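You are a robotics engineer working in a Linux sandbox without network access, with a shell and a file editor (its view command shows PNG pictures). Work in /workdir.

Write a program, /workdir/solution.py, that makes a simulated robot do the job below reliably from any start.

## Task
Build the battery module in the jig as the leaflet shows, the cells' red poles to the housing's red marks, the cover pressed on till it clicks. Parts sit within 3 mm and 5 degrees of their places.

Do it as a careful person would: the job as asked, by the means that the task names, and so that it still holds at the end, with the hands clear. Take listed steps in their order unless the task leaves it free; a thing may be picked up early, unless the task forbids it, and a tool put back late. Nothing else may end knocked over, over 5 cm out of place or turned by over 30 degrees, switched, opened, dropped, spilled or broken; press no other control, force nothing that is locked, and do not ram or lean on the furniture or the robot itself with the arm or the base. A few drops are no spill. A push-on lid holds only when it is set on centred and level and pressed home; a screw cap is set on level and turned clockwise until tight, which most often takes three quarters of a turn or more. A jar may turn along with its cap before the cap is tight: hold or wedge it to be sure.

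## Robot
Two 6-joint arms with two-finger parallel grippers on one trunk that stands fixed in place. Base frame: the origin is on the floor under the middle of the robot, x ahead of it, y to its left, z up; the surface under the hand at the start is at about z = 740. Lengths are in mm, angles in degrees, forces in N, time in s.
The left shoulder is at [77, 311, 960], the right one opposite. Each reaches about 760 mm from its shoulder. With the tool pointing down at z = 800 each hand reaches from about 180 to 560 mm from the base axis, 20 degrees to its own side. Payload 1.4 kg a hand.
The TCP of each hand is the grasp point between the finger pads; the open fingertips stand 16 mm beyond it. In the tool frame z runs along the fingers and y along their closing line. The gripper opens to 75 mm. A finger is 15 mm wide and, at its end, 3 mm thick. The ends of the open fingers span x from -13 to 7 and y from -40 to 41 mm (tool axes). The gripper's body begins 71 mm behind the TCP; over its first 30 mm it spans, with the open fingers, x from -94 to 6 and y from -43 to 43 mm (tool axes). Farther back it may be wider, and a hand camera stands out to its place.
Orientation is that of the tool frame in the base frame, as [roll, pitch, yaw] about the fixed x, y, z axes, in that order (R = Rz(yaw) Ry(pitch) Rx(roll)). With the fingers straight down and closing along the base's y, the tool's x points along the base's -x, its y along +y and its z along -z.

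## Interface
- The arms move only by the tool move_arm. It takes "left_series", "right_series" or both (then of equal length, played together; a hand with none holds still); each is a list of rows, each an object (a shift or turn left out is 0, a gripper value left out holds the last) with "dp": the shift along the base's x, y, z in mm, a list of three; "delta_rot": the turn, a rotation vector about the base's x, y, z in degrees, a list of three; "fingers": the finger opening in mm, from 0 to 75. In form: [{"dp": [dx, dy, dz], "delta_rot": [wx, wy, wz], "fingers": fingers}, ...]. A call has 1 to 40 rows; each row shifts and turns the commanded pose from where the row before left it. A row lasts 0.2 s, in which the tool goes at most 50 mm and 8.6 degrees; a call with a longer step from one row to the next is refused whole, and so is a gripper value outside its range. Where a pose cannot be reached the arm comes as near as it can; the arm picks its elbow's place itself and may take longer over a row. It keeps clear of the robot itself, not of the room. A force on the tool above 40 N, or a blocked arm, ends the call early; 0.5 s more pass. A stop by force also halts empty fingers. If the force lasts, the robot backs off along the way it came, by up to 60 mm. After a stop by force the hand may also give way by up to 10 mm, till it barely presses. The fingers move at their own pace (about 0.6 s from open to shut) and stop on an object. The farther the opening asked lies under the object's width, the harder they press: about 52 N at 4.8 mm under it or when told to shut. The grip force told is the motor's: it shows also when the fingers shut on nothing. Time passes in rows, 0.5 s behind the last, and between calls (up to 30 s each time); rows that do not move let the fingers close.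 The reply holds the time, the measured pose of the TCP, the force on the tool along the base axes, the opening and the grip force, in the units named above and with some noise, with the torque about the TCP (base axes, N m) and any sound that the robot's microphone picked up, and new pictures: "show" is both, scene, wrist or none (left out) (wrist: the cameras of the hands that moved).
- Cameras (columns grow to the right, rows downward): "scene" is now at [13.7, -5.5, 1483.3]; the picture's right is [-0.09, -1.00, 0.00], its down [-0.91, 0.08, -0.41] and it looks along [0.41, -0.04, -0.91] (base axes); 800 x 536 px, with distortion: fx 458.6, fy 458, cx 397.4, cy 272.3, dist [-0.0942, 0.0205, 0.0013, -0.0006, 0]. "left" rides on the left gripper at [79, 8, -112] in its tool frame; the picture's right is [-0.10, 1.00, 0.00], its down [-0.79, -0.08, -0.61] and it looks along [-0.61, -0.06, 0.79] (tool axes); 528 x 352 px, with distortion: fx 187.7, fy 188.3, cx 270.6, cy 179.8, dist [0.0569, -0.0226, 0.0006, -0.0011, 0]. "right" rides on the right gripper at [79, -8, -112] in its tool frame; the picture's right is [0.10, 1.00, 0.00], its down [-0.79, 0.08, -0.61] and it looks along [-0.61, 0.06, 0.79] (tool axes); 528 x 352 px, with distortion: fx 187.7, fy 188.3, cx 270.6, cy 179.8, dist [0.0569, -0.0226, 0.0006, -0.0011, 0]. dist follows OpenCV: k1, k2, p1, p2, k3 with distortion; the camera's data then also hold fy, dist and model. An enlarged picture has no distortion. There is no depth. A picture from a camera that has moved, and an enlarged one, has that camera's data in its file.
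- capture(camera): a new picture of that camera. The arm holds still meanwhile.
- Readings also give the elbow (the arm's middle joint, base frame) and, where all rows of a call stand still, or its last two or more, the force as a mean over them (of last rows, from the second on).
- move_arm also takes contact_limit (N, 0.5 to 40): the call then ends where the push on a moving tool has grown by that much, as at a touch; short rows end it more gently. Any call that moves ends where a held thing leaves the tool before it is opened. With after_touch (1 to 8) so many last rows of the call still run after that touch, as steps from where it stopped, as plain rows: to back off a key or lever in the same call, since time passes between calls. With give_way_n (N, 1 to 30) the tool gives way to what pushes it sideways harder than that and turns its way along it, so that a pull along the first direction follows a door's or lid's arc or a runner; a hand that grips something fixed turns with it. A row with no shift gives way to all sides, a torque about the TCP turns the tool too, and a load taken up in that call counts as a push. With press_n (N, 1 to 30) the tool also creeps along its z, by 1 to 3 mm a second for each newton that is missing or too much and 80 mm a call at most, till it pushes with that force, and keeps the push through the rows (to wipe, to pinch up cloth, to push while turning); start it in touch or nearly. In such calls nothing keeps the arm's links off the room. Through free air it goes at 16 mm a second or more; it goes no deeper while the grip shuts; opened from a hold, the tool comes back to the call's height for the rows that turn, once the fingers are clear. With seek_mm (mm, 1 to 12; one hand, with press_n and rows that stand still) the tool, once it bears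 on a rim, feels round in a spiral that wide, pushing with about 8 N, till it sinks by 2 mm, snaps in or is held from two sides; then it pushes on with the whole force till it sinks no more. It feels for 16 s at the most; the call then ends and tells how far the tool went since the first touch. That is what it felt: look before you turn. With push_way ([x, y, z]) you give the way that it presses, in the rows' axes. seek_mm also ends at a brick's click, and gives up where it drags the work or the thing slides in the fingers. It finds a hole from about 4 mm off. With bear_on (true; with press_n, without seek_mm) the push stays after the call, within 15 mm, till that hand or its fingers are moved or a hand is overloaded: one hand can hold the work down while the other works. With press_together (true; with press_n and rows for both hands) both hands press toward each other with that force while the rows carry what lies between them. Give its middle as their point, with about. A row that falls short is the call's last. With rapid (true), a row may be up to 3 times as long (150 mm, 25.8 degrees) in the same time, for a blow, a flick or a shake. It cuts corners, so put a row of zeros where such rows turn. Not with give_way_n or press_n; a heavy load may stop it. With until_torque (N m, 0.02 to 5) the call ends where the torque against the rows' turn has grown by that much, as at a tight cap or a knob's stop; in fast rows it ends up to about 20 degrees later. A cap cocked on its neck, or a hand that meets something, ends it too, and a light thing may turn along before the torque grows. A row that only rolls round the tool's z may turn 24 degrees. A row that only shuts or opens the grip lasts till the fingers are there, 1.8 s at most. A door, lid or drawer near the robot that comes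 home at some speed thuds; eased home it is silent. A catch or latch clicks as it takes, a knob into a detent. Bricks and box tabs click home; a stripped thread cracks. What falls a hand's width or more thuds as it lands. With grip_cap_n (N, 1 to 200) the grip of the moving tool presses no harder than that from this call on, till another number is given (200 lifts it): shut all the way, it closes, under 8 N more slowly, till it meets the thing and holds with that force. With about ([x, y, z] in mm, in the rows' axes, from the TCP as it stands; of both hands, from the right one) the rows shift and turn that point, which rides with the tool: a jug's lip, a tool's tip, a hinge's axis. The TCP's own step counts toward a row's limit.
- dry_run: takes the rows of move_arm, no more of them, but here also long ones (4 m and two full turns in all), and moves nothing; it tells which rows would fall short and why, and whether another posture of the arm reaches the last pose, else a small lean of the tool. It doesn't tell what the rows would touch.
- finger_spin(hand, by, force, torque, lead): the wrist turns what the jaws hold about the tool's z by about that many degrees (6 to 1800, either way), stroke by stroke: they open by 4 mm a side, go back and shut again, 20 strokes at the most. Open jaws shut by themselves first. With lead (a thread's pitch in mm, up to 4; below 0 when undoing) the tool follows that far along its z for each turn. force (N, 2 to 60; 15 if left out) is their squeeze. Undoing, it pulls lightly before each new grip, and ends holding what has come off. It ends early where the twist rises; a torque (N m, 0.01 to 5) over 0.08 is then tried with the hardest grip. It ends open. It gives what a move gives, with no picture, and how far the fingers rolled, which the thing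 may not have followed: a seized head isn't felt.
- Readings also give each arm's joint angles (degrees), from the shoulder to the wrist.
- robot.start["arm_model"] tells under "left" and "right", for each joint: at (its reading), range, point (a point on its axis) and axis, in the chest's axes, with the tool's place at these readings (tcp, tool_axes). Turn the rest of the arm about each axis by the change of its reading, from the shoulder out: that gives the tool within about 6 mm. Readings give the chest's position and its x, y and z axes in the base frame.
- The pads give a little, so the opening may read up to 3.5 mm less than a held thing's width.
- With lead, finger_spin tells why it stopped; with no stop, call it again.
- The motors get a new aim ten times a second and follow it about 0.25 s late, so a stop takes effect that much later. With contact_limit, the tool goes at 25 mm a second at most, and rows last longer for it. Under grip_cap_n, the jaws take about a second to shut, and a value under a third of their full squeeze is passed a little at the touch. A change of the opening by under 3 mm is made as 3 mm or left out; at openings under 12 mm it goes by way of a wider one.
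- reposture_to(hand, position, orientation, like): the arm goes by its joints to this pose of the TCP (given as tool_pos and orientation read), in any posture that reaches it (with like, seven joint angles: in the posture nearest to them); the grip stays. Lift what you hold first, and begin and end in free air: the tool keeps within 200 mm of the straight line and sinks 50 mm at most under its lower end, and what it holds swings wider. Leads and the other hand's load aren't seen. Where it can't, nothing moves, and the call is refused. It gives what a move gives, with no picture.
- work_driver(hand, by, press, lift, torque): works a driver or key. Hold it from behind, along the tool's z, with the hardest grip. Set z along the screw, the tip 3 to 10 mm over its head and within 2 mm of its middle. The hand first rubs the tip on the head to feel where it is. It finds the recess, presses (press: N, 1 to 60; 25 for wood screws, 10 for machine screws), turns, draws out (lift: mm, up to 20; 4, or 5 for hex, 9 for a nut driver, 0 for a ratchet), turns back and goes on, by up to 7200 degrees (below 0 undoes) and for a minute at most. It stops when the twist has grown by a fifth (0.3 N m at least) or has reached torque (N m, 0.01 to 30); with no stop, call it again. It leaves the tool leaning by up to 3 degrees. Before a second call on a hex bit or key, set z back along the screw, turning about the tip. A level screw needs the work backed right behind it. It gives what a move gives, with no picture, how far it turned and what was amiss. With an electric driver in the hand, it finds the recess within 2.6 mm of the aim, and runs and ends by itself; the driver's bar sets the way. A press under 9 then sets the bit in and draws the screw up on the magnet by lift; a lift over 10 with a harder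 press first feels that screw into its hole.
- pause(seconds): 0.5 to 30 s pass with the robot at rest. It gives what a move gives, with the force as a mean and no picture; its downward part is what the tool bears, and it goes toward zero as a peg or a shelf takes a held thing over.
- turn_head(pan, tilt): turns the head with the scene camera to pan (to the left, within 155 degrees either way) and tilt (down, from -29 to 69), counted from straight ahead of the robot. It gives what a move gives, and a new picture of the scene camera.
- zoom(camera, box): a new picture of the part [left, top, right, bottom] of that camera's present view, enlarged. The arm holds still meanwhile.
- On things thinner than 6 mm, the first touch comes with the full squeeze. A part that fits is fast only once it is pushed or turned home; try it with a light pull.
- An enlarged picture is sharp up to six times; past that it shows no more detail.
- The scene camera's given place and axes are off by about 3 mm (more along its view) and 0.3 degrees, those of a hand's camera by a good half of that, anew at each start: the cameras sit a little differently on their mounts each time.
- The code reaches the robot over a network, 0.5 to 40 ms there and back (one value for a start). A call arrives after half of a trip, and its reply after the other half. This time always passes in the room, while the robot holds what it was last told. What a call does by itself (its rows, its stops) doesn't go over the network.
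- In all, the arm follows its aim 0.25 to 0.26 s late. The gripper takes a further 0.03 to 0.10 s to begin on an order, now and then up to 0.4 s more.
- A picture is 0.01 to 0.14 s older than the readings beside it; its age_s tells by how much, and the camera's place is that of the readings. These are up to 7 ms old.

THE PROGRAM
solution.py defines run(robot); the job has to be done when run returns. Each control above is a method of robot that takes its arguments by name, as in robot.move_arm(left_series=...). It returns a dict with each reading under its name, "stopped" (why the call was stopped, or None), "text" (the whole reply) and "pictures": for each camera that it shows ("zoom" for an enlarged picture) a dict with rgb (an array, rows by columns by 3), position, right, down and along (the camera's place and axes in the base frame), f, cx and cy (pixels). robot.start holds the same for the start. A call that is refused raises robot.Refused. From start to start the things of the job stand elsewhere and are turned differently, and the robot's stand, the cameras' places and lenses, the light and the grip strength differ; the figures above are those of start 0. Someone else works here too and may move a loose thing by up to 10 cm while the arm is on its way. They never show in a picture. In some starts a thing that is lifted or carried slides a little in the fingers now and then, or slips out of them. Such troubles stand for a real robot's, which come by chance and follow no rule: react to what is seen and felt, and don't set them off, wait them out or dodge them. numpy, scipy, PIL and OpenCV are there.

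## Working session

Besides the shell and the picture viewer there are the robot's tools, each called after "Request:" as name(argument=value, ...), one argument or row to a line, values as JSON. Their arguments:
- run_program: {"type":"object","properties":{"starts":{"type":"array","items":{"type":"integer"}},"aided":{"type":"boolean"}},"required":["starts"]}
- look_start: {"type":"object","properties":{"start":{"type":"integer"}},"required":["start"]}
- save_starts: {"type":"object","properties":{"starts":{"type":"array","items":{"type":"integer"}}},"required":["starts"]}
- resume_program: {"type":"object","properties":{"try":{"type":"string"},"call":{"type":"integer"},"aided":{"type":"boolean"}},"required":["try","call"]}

Start 0 reads:
clock: 0.0
left_tool_pos: [263.5, 454.2, 988.8]
left_orientation: [179.7, -0.1, -179.4]
left_ft_force: [0.0, 0.0, 0.0]
left_torque: [-0.03, 0.03, -0.02]
left_width: 75.0
left_grip_force: 0.0
left_joint angles: [-31.8, 4.2, 0.0, 98.3, 77.5, 90.3, -31.2]
left_elbow: [93.0, 320.9, 1223.0]
right_tool_pos: [256.0, -466.8, 988.7]
right_orientation: [-179.6, -0.4, 179.4]
right_ft_force: [-0.1, -0.1, 0.0]
right_torque: [-0.01, 0.03, 0.02]
right_width: 75.0
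right_grip_force: 0.0
right_joint angles: [-34.5, 4.5, 0.0, 98.0, 77.6, 90.6, -33.9]
right_elbow: [94.0, -322.9, 1223.2]
chest position: [0.0, 0.0, 960.0]
chest axes: [[1.0, -0.0002, 0.0], [0.0002, 1.0, 0.0], [0.0, 0.0, 1.0]]
head pan, tilt: [-5.2, 65.6]
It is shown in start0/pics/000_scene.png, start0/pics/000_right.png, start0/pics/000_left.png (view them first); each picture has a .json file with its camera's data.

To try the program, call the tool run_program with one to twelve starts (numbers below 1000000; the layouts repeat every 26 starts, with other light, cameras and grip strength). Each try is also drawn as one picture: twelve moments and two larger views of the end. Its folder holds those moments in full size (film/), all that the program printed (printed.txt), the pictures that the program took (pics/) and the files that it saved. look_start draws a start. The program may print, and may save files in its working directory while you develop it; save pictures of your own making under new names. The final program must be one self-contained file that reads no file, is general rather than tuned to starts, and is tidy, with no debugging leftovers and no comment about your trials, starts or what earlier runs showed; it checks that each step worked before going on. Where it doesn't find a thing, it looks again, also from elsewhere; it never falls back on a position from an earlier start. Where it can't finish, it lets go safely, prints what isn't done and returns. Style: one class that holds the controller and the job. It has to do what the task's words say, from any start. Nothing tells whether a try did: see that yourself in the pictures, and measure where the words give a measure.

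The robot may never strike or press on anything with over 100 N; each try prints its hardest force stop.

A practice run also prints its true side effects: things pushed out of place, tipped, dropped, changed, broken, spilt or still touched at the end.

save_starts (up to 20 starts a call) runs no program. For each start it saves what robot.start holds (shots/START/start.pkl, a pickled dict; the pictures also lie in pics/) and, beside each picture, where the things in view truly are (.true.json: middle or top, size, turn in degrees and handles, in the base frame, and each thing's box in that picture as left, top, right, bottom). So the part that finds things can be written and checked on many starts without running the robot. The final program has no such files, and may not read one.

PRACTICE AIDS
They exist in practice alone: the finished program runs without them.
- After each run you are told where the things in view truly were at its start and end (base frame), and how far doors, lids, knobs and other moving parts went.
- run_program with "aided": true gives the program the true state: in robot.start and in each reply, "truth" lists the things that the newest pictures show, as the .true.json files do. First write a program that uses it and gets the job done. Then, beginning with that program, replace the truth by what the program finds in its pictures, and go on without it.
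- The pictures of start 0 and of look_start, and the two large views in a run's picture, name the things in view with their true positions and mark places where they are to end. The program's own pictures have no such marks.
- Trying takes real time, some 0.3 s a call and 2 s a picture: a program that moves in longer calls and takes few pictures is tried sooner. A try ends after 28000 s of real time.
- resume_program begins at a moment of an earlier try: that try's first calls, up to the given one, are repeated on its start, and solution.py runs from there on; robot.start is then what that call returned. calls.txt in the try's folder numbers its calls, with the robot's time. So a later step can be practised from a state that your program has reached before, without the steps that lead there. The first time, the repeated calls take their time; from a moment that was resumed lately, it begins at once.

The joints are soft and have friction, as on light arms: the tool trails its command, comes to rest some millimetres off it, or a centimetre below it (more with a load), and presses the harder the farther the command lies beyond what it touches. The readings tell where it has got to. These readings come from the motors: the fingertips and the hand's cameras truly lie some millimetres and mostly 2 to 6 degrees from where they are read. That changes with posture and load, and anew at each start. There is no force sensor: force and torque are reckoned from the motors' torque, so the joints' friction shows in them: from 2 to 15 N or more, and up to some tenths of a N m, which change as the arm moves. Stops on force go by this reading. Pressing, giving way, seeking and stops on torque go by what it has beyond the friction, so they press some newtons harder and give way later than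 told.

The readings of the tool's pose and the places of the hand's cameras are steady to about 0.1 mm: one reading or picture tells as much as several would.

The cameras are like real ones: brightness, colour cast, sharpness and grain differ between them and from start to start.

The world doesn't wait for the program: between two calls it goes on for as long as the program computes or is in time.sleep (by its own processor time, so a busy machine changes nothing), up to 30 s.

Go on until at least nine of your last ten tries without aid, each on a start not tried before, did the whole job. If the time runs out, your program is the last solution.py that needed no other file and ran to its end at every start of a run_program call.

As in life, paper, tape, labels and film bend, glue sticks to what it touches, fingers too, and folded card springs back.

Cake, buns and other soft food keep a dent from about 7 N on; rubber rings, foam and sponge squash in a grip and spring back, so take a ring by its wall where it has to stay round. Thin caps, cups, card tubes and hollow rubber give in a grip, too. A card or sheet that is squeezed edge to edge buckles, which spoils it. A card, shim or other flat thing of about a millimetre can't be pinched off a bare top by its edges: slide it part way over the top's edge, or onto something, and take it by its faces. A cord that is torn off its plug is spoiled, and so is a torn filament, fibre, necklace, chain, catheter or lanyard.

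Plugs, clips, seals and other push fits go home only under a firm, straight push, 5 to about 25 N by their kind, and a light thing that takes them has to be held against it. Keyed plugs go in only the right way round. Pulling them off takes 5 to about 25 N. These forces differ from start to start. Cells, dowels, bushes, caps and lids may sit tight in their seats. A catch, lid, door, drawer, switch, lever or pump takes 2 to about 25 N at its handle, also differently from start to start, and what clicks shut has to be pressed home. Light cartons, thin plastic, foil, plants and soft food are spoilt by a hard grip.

```bash
cd /workdir; ls -laR . | head -50; cat start0/pics/*.json; nproc; python3 -c "import cv2, scipy, numpy; print(cv2.__version__, scipy.__version__, numpy.__version__)"
```

```text
.:
total 16
drwxr-xr-x  4 agent agent 4096 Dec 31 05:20 .
drwxr-xr-x 22 root  root  4096 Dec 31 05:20 ..
drwxr-xr-x  2 agent agent 4096 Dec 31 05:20 pics
drwxr-xr-x  3 agent agent 4096 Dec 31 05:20 start0

./pics:
total 8
drwxr-xr-x 2 agent agent 4096 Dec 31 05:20 .
drwxr-xr-x 4 agent agent 4096 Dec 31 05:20 ..

./start0:
total 12
drwxr-xr-x 3 agent agent 4096 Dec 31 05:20 .
drwxr-xr-x 4 agent agent 4096 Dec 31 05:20 ..
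drwxr-xr-x 2 agent agent 4096 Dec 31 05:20 pics

./start0/pics:
total 1168
drwxr-xr-x 2 agent agent   4096 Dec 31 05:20 .
drwxr-xr-x 3 agent agent   4096 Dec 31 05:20 ..
-rw-r--r-- 1 agent agent    276 Jan  1  1970 000_left.json
-rw-r--r-- 1 agent agent 263600 Jan  1  1970 000_left.png
-rw-r--r-- 1 agent agent    277 Jan  1  1970 000_right.json
-rw-r--r-- 1 agent agent 237258 Jan  1  1970 000_right.png
-rw-r--r-- 1 agent agent    274 Jan  1  1970 000_scene.json
-rw-r--r-- 1 agent agent 670745 Jan  1  1970 000_scene.png
{"position": [184.1, 460.8, 1100.5], "right": [0.0875, 0.9961, 0.0039], "down": [0.7896, -0.0718, 0.6093], "along": [0.6073, -0.0502, -0.7929], "f": 187.7, "cx": 270.6, "cy": 179.8, "fy": 188.3, "dist": [0.0569, -0.0226, 0.0006, -0.0011, 0], "model": "radial", "age_s": 0.034}{"position": [178.0, -473.2, 1101.3], "right": [-0.0862, 0.9962, -0.0076], "down": [0.7929, 0.0733, 0.6049], "along": [0.6032, 0.0461, -0.7963], "f": 187.7, "cx": 270.6, "cy": 179.8, "fy": 188.3, "dist": [0.0569, -0.0226, 0.0006, -0.0011, 0], "model": "radial", "age_s": 0.031}{"position": [13.7, -5.5, 1483.3], "right": [-0.0915, -0.9958, 0.0], "down": [-0.9069, 0.0833, -0.4131], "along": [0.4113, -0.0378, -0.9107], "f": 458.6, "cx": 397.4, "cy": 272.3, "fy": 458.0, "dist": [-0.0942, 0.0205, 0.0013, -0.0006, 0], "model": "radial", "age_s": 0.046}2
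4.12.0 1.16.1 2.3.5
```

View /workdir/start0/pics/000_scene.png

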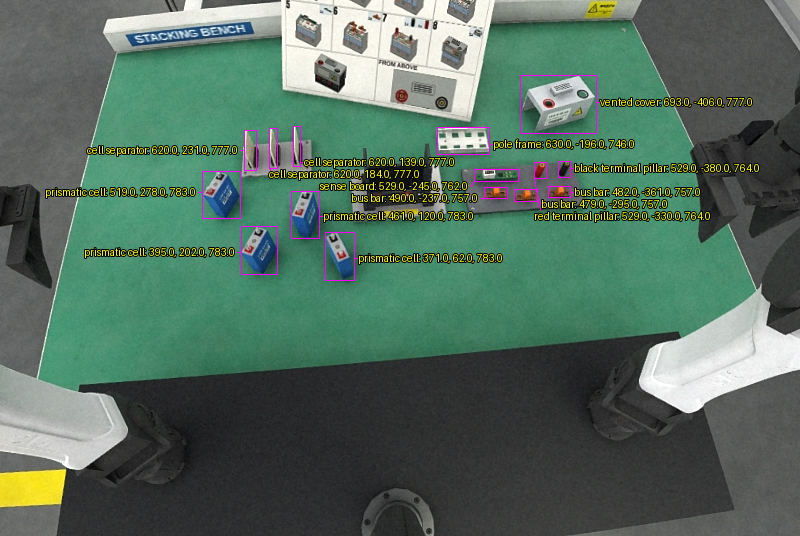

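View /workdir/start0/pics/000_right.png

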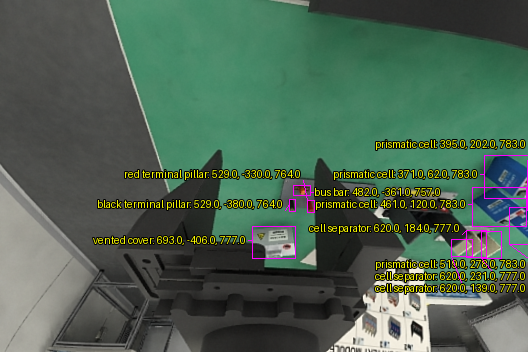

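View /workdir/start0/pics/000_left.png

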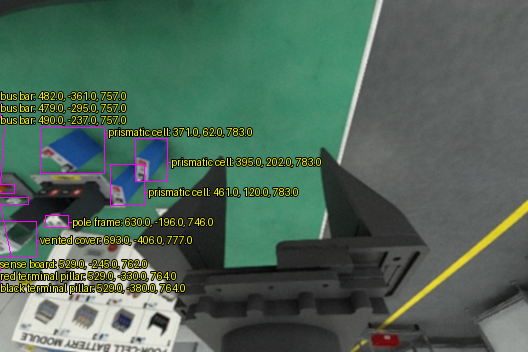

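Request:
save_starts(
  starts=[0,1,2,3,4,5,6,7,8,9,10,11,12,13,14,15,16,17,18,19],
)

```text
shots/0: start.pkl, pics/000_scene.true.json, pics/000_right.true.json, pics/000_left.true.json
shots/1: start.pkl, pics/000_scene.true.json, pics/000_right.true.json, pics/000_left.true.json
shots/2: start.pkl, pics/000_scene.true.json, pics/000_right.true.json, pics/000_left.true.json
shots/3: start.pkl, pics/000_scene.true.json, pics/000_right.true.json, pics/000_left.true.json
shots/4: start.pkl, pics/000_scene.true.json, pics/000_right.true.json, pics/000_left.true.json
shots/5: start.pkl, pics/000_scene.true.json, pics/000_right.true.json, pics/000_left.true.json
shots/6: start.pkl, pics/000_scene.true.json, pics/000_right.true.json, pics/000_left.true.json
shots/7: start.pkl, pics/000_scene.true.json, pics/000_right.true.json, pics/000_left.true.json
shots/8: start.pkl, pics/000_scene.true.json, pics/000_right.true.json, pics/000_left.true.json
shots/9: start.pkl, pics/000_scene.true.json, pics/000_right.true.json, pics/000_left.true.json
shots/10: start.pkl, pics/000_scene.true.json, pics/000_right.true.json, pics/000_left.true.json
shots/11: start.pkl, pics/000_scene.true.json, pics/000_right.true.json, pics/000_left.true.json
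shots/12: start.pkl, pics/000_scene.true.json, pics/000_right.true.json, pics/000_left.true.json
shots/13: start.pkl, pics/000_scene.true.json, pics/000_right.true.json, pics/000_left.true.json
shots/14: start.pkl, pics/000_scene.true.json, pics/000_right.true.json, pics/000_left.true.json
shots/15: start.pkl, pics/000_scene.true.json, pics/000_right.true.json, pics/000_left.true.json
shots/16: start.pkl, pics/000_scene.true.json, pics/000_right.true.json, pics/000_left.true.json
shots/17: start.pkl, pics/000_scene.true.json, pics/000_right.true.json, pics/000_left.true.json
shots/18: start.pkl, pics/000_scene.true.json, pics/000_right.true.json, pics/000_left.true.json
shots/19: start.pkl, pics/000_scene.true.json, pics/000_right.true.json, pics/000_left.true.json
```

```bash
cd /workdir; cat > solution.py <<'EOF'
import numpy as np
from PIL import Image
def run(robot):
    s=robot.start
    for k,v in s.items():
        if k!='pictures': print(k, v)
    r=robot.turn_head(pan=0,tilt=45)
    print(r['text'])
    for box in [[280,100,520,260],[280,100,400,180],[380,100,500,180],[280,160,400,240],[380,160,500,240],[280,220,400,300],[380,220,500,300]]:
        r=robot.zoom(camera='scene',box=box)
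    print(r['text'])
    print({k:v for k,v in r['pictures']['zoom'].items() if k!='rgb'})
EOF
```

```text
(no output)
```

Request:
run_program(
  starts=[0],
  aided=true,
)

```text
start 0: the program ran to its end; ended at 2 s after 8 calls; force stops 0; side effects: none; picture: runs/002_start0/film.png
truly, at the start (base frame, mm): prismatic cell middle [519.0, 278.0, 783.0], turned -116.0 degrees; prismatic cell middle [395.0, 202.0, 783.0], turned -117.0 degrees; prismatic cell middle [371.0, 62.0, 783.0], turned -69.0 degrees; prismatic cell middle [461.0, 120.0, 783.0], turned -109.0 degrees; cell separator middle [620.0, 231.0, 777.0], turned -90.0 degrees; cell separator middle [620.0, 184.0, 777.0], turned -90.0 degrees; cell separator middle [620.0, 139.0, 777.0], turned -90.0 degrees; pole frame middle [630.0, -196.0, 746.0], turned -92.0 degrees; sense board middle [529.0, -245.0, 762.0], turned -90.0 degrees; bus bar middle [490.0, -237.0, 757.0], turned -91.0 degrees; bus bar middle [479.0, -295.0, 757.0], turned -90.0 degrees; bus bar middle [482.0, -361.0, 757.0], turned -93.0 degrees; red terminal pillar middle [529.0, -330.0, 764.0], turned -90.0 degrees; black terminal pillar middle [529.0, -380.0, 764.0], turned -90.0 degrees; vented cover middle [693.0, -406.0, 777.0], turned -74.0 degrees
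truly, at the end (base frame, mm): prismatic cell middle [519.0, 278.0, 783.0], turned -116.0 degrees; prismatic cell middle [395.0, 202.0, 783.0], turned -117.0 degrees; prismatic cell middle [371.0, 62.0, 783.0], turned -69.0 degrees; prismatic cell middle [461.0, 120.0, 783.0], turned -109.0 degrees; cell separator middle [620.0, 231.0, 777.0], turned -90.0 degrees; cell separator middle [620.0, 184.0, 777.0], turned -90.0 degrees; cell separator middle [620.0, 139.0, 777.0], turned -90.0 degrees; pole frame middle [630.0, -196.0, 746.0], turned -92.0 degrees; sense board middle [529.0, -245.0, 762.0], turned -90.0 degrees; bus bar middle [490.0, -237.0, 757.0], turned -91.0 degrees; bus bar middle [479.0, -295.0, 757.0], turned -90.0 degrees; bus bar middle [482.0, -361.0, 757.0], turned -93.0 degrees; red terminal pillar middle [529.0, -330.0, 764.0], turned -90.0 degrees; black terminal pillar middle [529.0, -380.0, 764.0], turned -90.0 degrees; vented cover middle [693.0, -406.0, 777.0], turned -74.0 degrees
406.0, 777.0], 'size': [123.0, 64.0, 74.0], 'yaw': -74.0, 'tilt': 0, 'foot_top_z': [740.0, 814.0]}]
arm_model {'left': {'at': [-31.79, 4.16, 0.0, 98.31, 77.46, 90.34, -31.22], 'range': [[-148.0, 173.0], [-88.0, 118.0], [0.0, 0.0], [2.0, 175.0], [-88.0, 88.0], [2.0, 178.0], [-118.0, 118.0]], 'point': [[60.0, 300.0, -40.9], [77.0, 310.5, 0.0], [77.0, 310.5, 0.0], [93.3, 320.6, 263.3], [307.6, 453.5, 269.0], [341.3, 474.3, 195.0], [307.6, 453.7, 159.7]], 'axis': [[0.0, 0.0, -1.0], [-0.5268, 0.85, 0.0], [0.0, 0.0, 0.0], [-0.5268, 0.85, 0.0], [-0.5268, 0.85, 0.0], [0.85, 0.5268, 0.0012], [0.0021, -0.0056, 1.0]], 'slides': [False, False, False, False, False, False, False], 'tcp': [263.4, 454.0, 28.8], 'tool_axes': [[-0.9999, -0.0101, 0.002], [-0.01, 0.9999, 0.0057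], [-0.0021, 0.0056, -1.0]]}, 'right': {'at': [-34.54, 4.52, 0.0, 98.0, 77.59, 90.57, -33.91], 'range': [[-148.0, 173.0], [-88.0, 118.0], [0.0, 0.0], [2.0, 175.0], [-88.0, 88.0], [2.0, 178.0], [-118.0, 118.0]], 'point': [[60.0, -300.0, -40.9], [76.5, -311.3, 0.0], [76.5, -311.3, 0.0], [93.6, -323.1, 263.2], [301.4, -466.1, 268.6], [333.8, -488.5, 194.6], [301.0, -466.3, 159.3]], 'axis': [[0.0, 0.0, 1.0], [0.567, 0.8237, 0.0], [0.0, 0.0, 0.0], [0.567, 0.8237, 0.0], [0.567, 0.8237, 0.0], [-0.8237, 0.567, 0.002], [-0.0073, -0.0071, -0.9999]], 'slides': [False, False, False, False, False, False, False], 'tcp': [256.0, -466.8, 28.7], 'tool_axes': [[-0.9999, 0.011, 0.0072], [0.011, 0.9999, -0.0072], [-0.0073, -0.0071, -0.9999]]}}
clock: 1.3
left_tool_pos: [263.5, 454.3, 988.7]
left_orientation: [179.7, -0.1, -179.4]
left_ft_force: [-0.4, -0.3, 0.2]
left_torque: [0.0, -0.04, -0.01]
left_width: 75.0
left_grip_force: 0.0
left_joint angles: [-31.8, 4.2, 0.0, 98.3, 77.5, 90.4, -31.2]
left_elbow: [93.0, 320.9, 1223.0]
right_tool_pos: [256.1, -466.8, 988.7]
right_orientation: [-179.6, -0.4, 179.4]
right_ft_force: [-0.9, -0.3, 0.8]
right_torque: [0.01, 0.0, 0.03]
right_width: 75.0
right_grip_force: 0.1
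right_joint angles: [-34.5, 4.5, 0.0, 98.0, 77.6, 90.6, -33.9]
right_elbow: [94.0, -322.9, 1223.2]
chest position: [0.0, 0.0, 960.0]
chest axes: [[1.0, 0.0, 0.0], [0.0, 1.0, 0.0], [0.0, 0.0, 1.0]]
head pan, tilt: [0.0, 44.9]
6.63 times; it has an f, cx and cy of its own
{'position': array([  35.4,   -0. , 1509.1]), 'right': array([-1.e-04, -1.e+00,  0.e+00]), 'down': array([-7.060e-01,  1.000e-04, -7.082e-01]), 'along': array([ 7.082e-01, -1.000e-04, -7.060e-01]), 'f': 3039.3, 'cx': 115.4, 'cy': 351.3, 'age_s': 0.022}
```

```bash
cd /workdir; ls -R runs | head -50; cat runs/002_start0/printed.txt | head -40 | cut -c1-6000; cat shots/0/pics/000_scene.true.json
```

```text
runs:
002_start0

runs/002_start0:
calls.txt
film
film.png
pics
printed.txt
solution.py

runs/002_start0/film:
00_0s.png
01_0s.png
02_0s.png
03_1s.png
04_1s.png
05_1s.png
06_1s.png
07_1s.png
08_1s.png
09_2s.png
10_2s.png
11_2s.png

runs/002_start0/pics:
000_left.json
000_left.png
000_right.json
000_right.png
000_scene.json
000_scene.png
001_scene.json
001_scene.png
002_zoom.json
002_zoom.png
003_zoom.json
003_zoom.png
004_zoom.json
004_zoom.png
005_zoom.json
005_zoom.png
006_zoom.json
006_zoom.png
007_zoom.json
007_zoom.png
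008_zoom.json
008_zoom.png
stopped None
text clock: 0.0
left_tool_pos: [263.5, 454.2, 988.8]
left_orientation: [179.7, -0.1, -179.4]
left_ft_force: [0.0, 0.0, 0.0]
left_torque: [-0.03, 0.03, -0.02]
left_width: 75.0
left_grip_force: 0.0
left_joint angles: [-31.8, 4.2, 0.0, 98.3, 77.5, 90.3, -31.2]
left_elbow: [93.0, 320.9, 1223.0]
right_tool_pos: [256.0, -466.8, 988.7]
right_orientation: [-179.6, -0.4, 179.4]
right_ft_force: [-0.1, -0.1, 0.0]
right_torque: [-0.01, 0.03, 0.02]
right_width: 75.0
right_grip_force: 0.0
right_joint angles: [-34.5, 4.5, 0.0, 98.0, 77.6, 90.6, -33.9]
right_elbow: [94.0, -322.9, 1223.2]
chest position: [0.0, 0.0, 960.0]
chest axes: [[1.0, -0.0002, 0.0], [0.0002, 1.0, 0.0], [0.0, 0.0, 1.0]]
head pan, tilt: [-5.2, 65.6]
clock 0.0
left_tool_pos [263.5, 454.2, 988.8]
left_orientation [179.7, -0.1, -179.4]
left_ft_force [0.0, 0.0, 0.0]
left_torque [-0.03, 0.03, -0.02]
left_width 75.0
left_grip_force 0.0
left_joint angles [-31.8, 4.2, 0.0, 98.3, 77.5, 90.3, -31.2]
left_elbow [93.0, 320.9, 1223.0]
right_tool_pos [256.0, -466.8, 988.7]
right_orientation [-179.6, -0.4, 179.4]
right_ft_force [-0.1, -0.1, 0.0]
right_torque [-0.01, 0.03, 0.02]
right_width 75.0
right_grip_force 0.0
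right_joint angles [-34.5, 4.5, 0.0, 98.0, 77.6, 90.6, -33.9]
right_elbow [94.0, -322.9, 1223.2]
chest position [0.0, 0.0, 960.0]
chest axes [[1.0, -0.0002, 0.0], [0.0002, 1.0, 0.0], [0.0, 0.0, 1.0]]
{"time_s": 0.0, "things": [{"name": "prismatic cell", "centre": [519.0, 278.0, 783.0], "size": [22.0, 54.0, 85.0], "yaw": -116.0, "tilt": 0, "foot_top_z": [740.0, 825.0], "box": [202, 171, 240, 218]}, {"name": "prismatic cell", "centre": [395.0, 202.0, 783.0], "size": [22.0, 54.0, 85.0], "yaw": -117.0, "tilt": 0, "foot_top_z": [740.0, 825.0], "box": [241, 226, 277, 274]}, {"name": "prismatic cell", "centre": [371.0, 62.0, 783.0], "size": [22.0, 54.0, 85.0], "yaw": -69.0, "tilt": 0, "foot_top_z": [740.0, 825.0], "box": [325, 232, 354, 280]}, {"name": "prismatic cell", "centre": [461.0, 120.0, 783.0], "size": [22.0, 54.0, 85.0], "yaw": -109.0, "tilt": 0, "foot_top_z": [740.0, 825.0], "box": [291, 191, 319, 238]}, {"name": "cell separator", "centre": [620.0, 231.0, 777.0], "size": [4.0, 53.0, 58.0], "yaw": -90.0, "tilt": 2, "foot_top_z": [748.0, 806.0], "box": [244, 130, 256, 170]}, {"name": "cell separator", "centre": [620.0, 184.0, 777.0], "size": [4.0, 53.0, 58.0], "yaw": -90.0, "tilt": 2, "foot_top_z": [748.0, 806.0], "box": [269, 128, 277, 168]}, {"name": "cell separator", "centre": [620.0, 139.0, 777.0], "size": [4.0, 53.0, 58.0], "yaw": -90.0, "tilt": 2, "foot_top_z": [748.0, 806.0], "box": [293, 126, 300, 166]}, {"name": "pole frame", "centre": [630.0, -196.0, 746.0], "size": [102.0, 56.0, 12.0], "yaw": -92.0, "tilt": 0, "foot_top_z": [740.0, 752.0], "box": [437, 127, 489, 154]}, {"name": "sense board", "centre": [529.0, -245.0, 762.0], "size": [84.0, 16.0, 14.0], "yaw": -90.0, "tilt": 0, "foot_top_z": [755.0, 769.0], "box": [474, 169, 518, 181]}, {"name": "bus bar", "centre":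 [490.0, -237.0, 757.0], "size": [41.0, 14.0, 18.0], "yaw": -91.0, "tilt": 0, "foot_top_z": [748.0, 766.0], "box": [484, 187, 507, 198]}, {"name": "bus bar", "centre": [479.0, -295.0, 757.0], "size": [41.0, 14.0, 18.0], "yaw": -90.0, "tilt": 0, "foot_top_z": [748.0, 766.0], "box": [514, 189, 537, 201]}, {"name": "bus bar", "centre": [482.0, -361.0, 757.0], "size": [41.0, 14.0, 18.0], "yaw": -93.0, "tilt": 0, "foot_top_z": [748.0, 766.0], "box": [548, 186, 570, 197]}, {"name": "red terminal pillar", "centre": [529.0, -330.0, 764.0], "size": [14.0, 14.0, 33.0], "yaw": -90.0, "tilt": 0, "foot_top_z": [748.0, 781.0], "box": [534, 162, 546, 178]}, {"name": "black terminal pillar", "centre": [529.0, -380.0, 764.0], "size": [14.0, 14.0, 33.0], "yaw": -90.0, "tilt": 0, "foot_top_z": [748.0, 781.0], "box": [558, 161, 570, 177]}, {"name": "vented cover", "centre": [693.0, -406.0, 777.0], "size": [123.0, 64.0, 74.0], "yaw": -74.0, "tilt": 0, "foot_top_z": [740.0, 814.0], "box": [520, 75, 596, 133]}]}
```

View /workdir/runs/002_start0/pics/001_scene.png

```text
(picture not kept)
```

View /workdir/runs/002_start0/pics/002_zoom.png

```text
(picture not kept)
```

View /workdir/runs/002_start0/film.png

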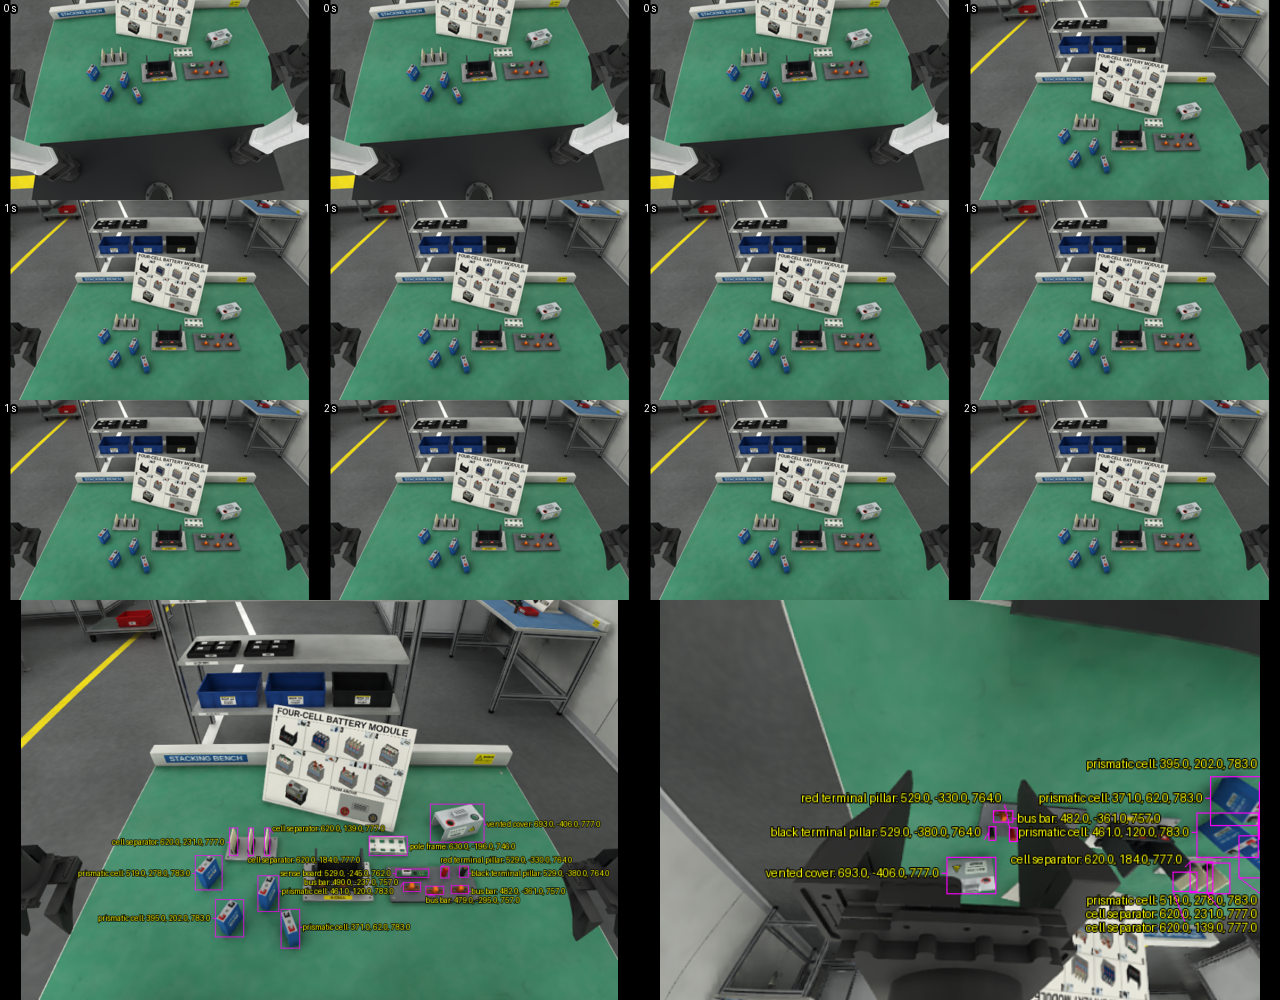

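```bash
cd /workdir; cat > solution.py <<'EOF'
import numpy as np
from PIL import Image
def run(robot):
    r=robot.turn_head(pan=0,tilt=45)
    def z(cx,cy,w):
        h=w*536/800
        robot.zoom(camera='scene',box=[cx-w/2,cy-h/2,cx+w/2,cy+h/2])
    for c in [(382,182),(470,198),(375,220),(465,236),(368,258),(458,280)]:
        z(*c,100)
    for c in [(425,365,130),(310,327,100),(490,328,80),(585,298,100),(530,375,90),(580,375,90),(265,390,130),(345,415,140)]:
        z(*c)
EOF
python3 - <<'EOF'
from PIL import Image
ims=[Image.open(f'/workdir/shots/{i}/pics/000_scene.png').crop((100,0,700,330)) for i in range(20)]
for k in range(2):
    W=Image.new('RGB',(1800,330*4))
    for j,im in enumerate(ims[k*12:k*12+12]): W.paste(im,((j%3)*600,(j//3)*330))
    W.save(f'/workdir/pics/over{k}.png')
EOF
```

```text
(no output)
```

Request:
run_program(
  starts=[0],
  aided=true,
)

```text
start 0: the program ran to its end; ended at 2 s after 15 calls; force stops 0; side effects: none; picture: runs/003_start0/film.png
truly, at the start (base frame, mm): prismatic cell middle [519.0, 278.0, 783.0], turned -116.0 degrees; prismatic cell middle [395.0, 202.0, 783.0], turned -117.0 degrees; prismatic cell middle [371.0, 62.0, 783.0], turned -69.0 degrees; prismatic cell middle [461.0, 120.0, 783.0], turned -109.0 degrees; cell separator middle [620.0, 231.0, 777.0], turned -90.0 degrees; cell separator middle [620.0, 184.0, 777.0], turned -90.0 degrees; cell separator middle [620.0, 139.0, 777.0], turned -90.0 degrees; pole frame middle [630.0, -196.0, 746.0], turned -92.0 degrees; sense board middle [529.0, -245.0, 762.0], turned -90.0 degrees; bus bar middle [490.0, -237.0, 757.0], turned -91.0 degrees; bus bar middle [479.0, -295.0, 757.0], turned -90.0 degrees; bus bar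 middle [482.0, -361.0, 757.0], turned -93.0 degrees; red terminal pillar middle [529.0, -330.0, 764.0], turned -90.0 degrees; black terminal pillar middle [529.0, -380.0, 764.0], turned -90.0 degrees; vented cover middle [693.0, -406.0, 777.0], turned -74.0 degrees
truly, at the end (base frame, mm): prismatic cell middle [519.0, 278.0, 783.0], turned -116.0 degrees; prismatic cell middle [395.0, 202.0, 783.0], turned -117.0 degrees; prismatic cell middle [371.0, 62.0, 783.0], turned -69.0 degrees; prismatic cell middle [461.0, 120.0, 783.0], turned -109.0 degrees; cell separator middle [620.0, 231.0, 777.0], turned -90.0 degrees; cell separator middle [620.0, 184.0, 777.0], turned -90.0 degrees; cell separator middle [620.0, 139.0, 777.0], turned -90.0 degrees; pole frame middle [630.0, -196.0, 746.0], turned -92.0 degrees; sense board middle [529.0, -245.0, 762.0], turned -90.0 degrees; bus bar middle [490.0, -237.0, 757.0], turned -91.0 degrees; bus bar middle [479.0, -295.0, 757.0], turned -90.0 degrees; bus bar middle [482.0, -361.0, 757.0], turned -93.0 degrees; red terminal pillar middle [529.0, -330.0, 764.0], turned -90.0 degrees; black terminal pillar middle [529.0, -380.0, 764.0], turned -90.0 degrees; vented cover middle [693.0, -406.0, 777.0], turned -74.0 degrees
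```

View /workdir/pics/over0.png

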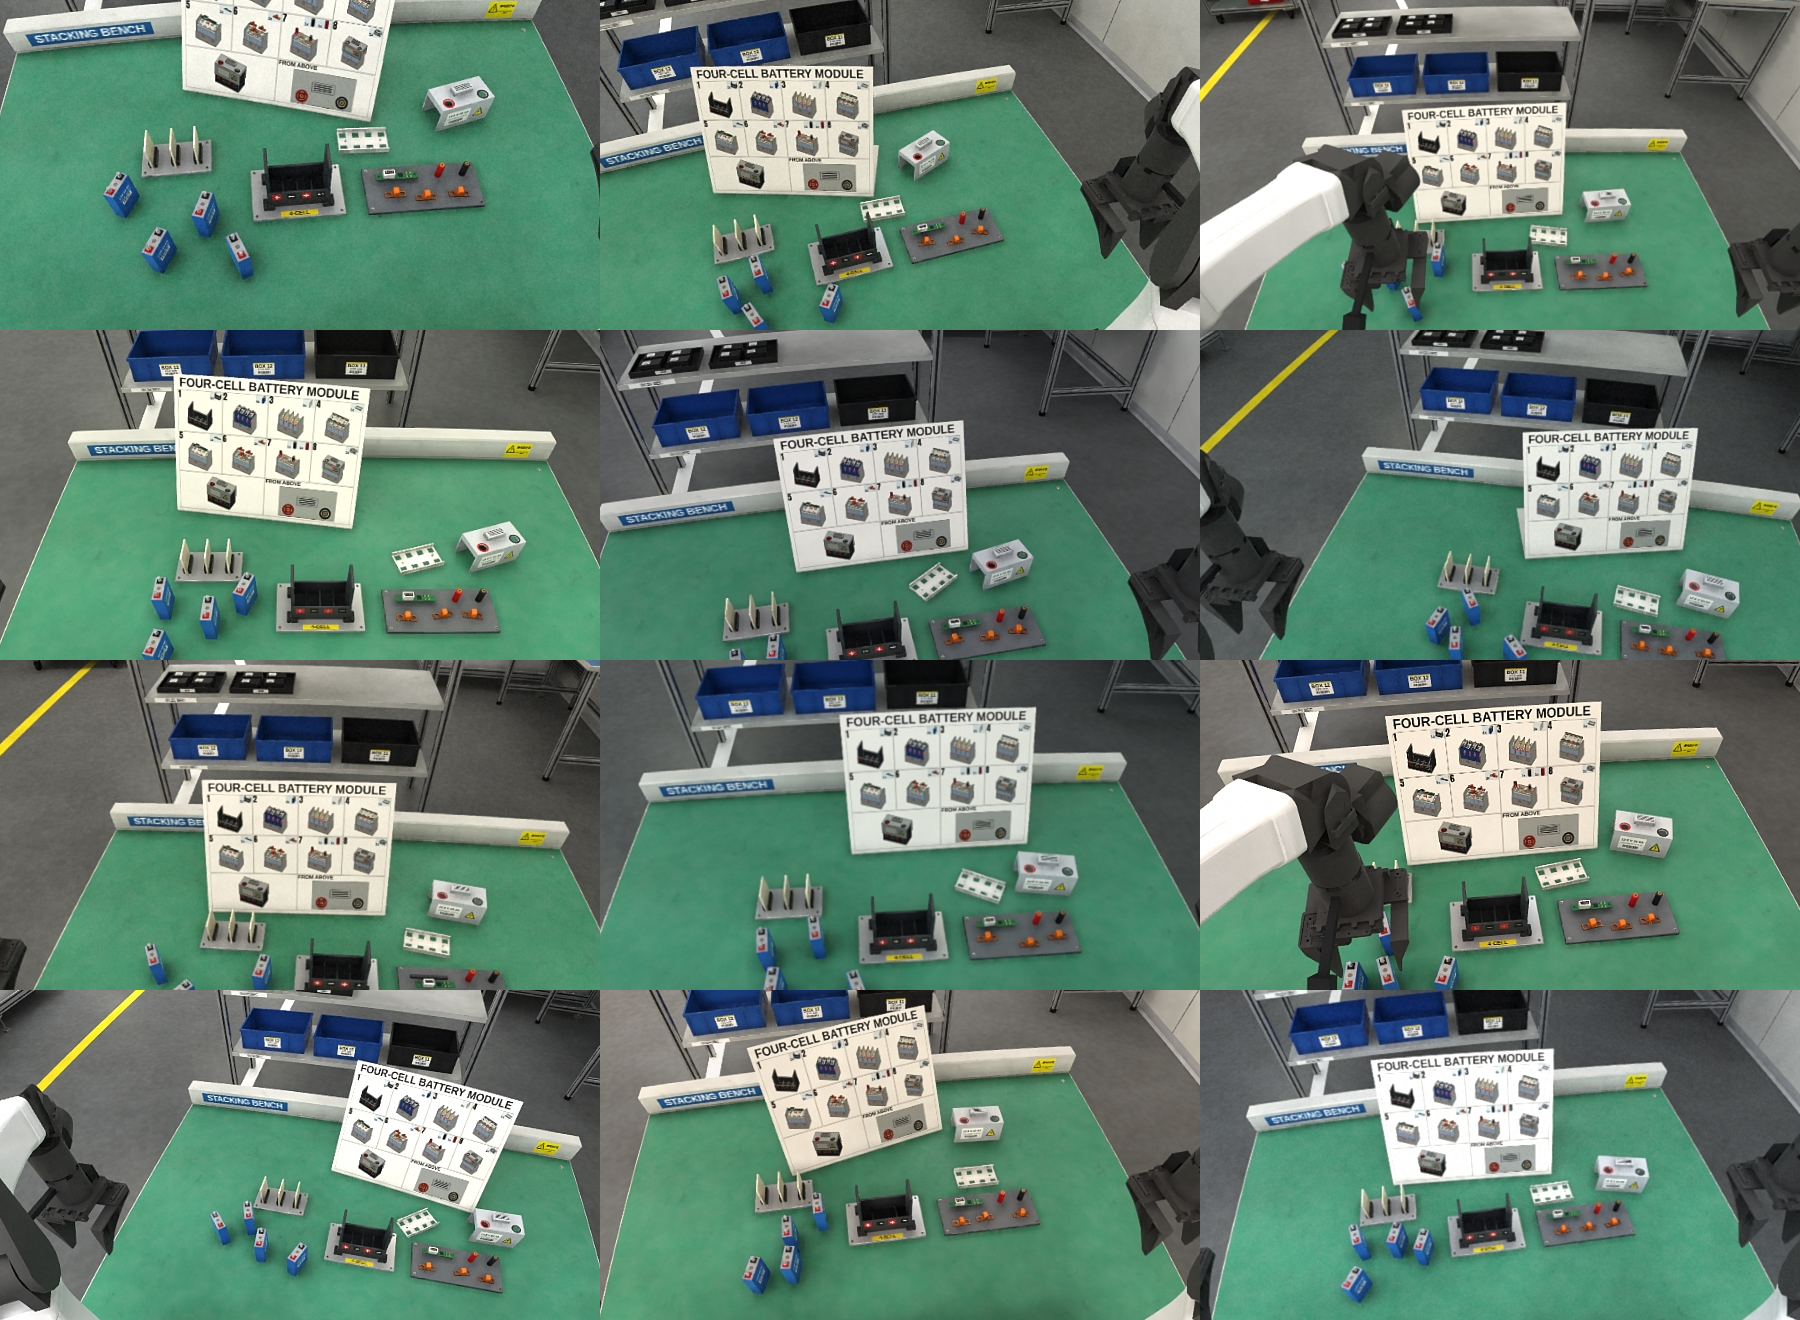

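```bash
cd /workdir; cat > tile.py <<'EOF'
import sys
from PIL import Image
def tile(files,out,cols=2,scale=1.0):
    ims=[Image.open(f).convert('RGB') if isinstance(f,str) else (f if isinstance(f,Image.Image) else Image.fromarray(f)) for f in files]
    ims=[im.resize((int(im.width*scale),int(im.height*scale)),Image.LANCZOS) for im in ims]
    w=max(i.width for i in ims);h=max(i.height for i in ims)
    rows=(len(ims)+cols-1)//cols
    W=Image.new('RGB',(w*cols,h*rows))
    for j,im in enumerate(ims): W.paste(im,((j%cols)*w,(j//cols)*h))
    W.save(out)
if __name__=='__main__':
    tile(sys.argv[4:],sys.argv[1],int(sys.argv[2]),float(sys.argv[3]))
EOF
P=runs/003_start0/pics; python3 tile.py pics/a.png 2 1 $P/00[2-7]_zoom.png; python3 tile.py pics/b.png 2 1 $P/00[89]_zoom.png $P/01[01]_zoom.png;  python3 tile.py pics/c.png 2 1 $P/01[2-5]_zoom.png
```

```text
(no output)
```

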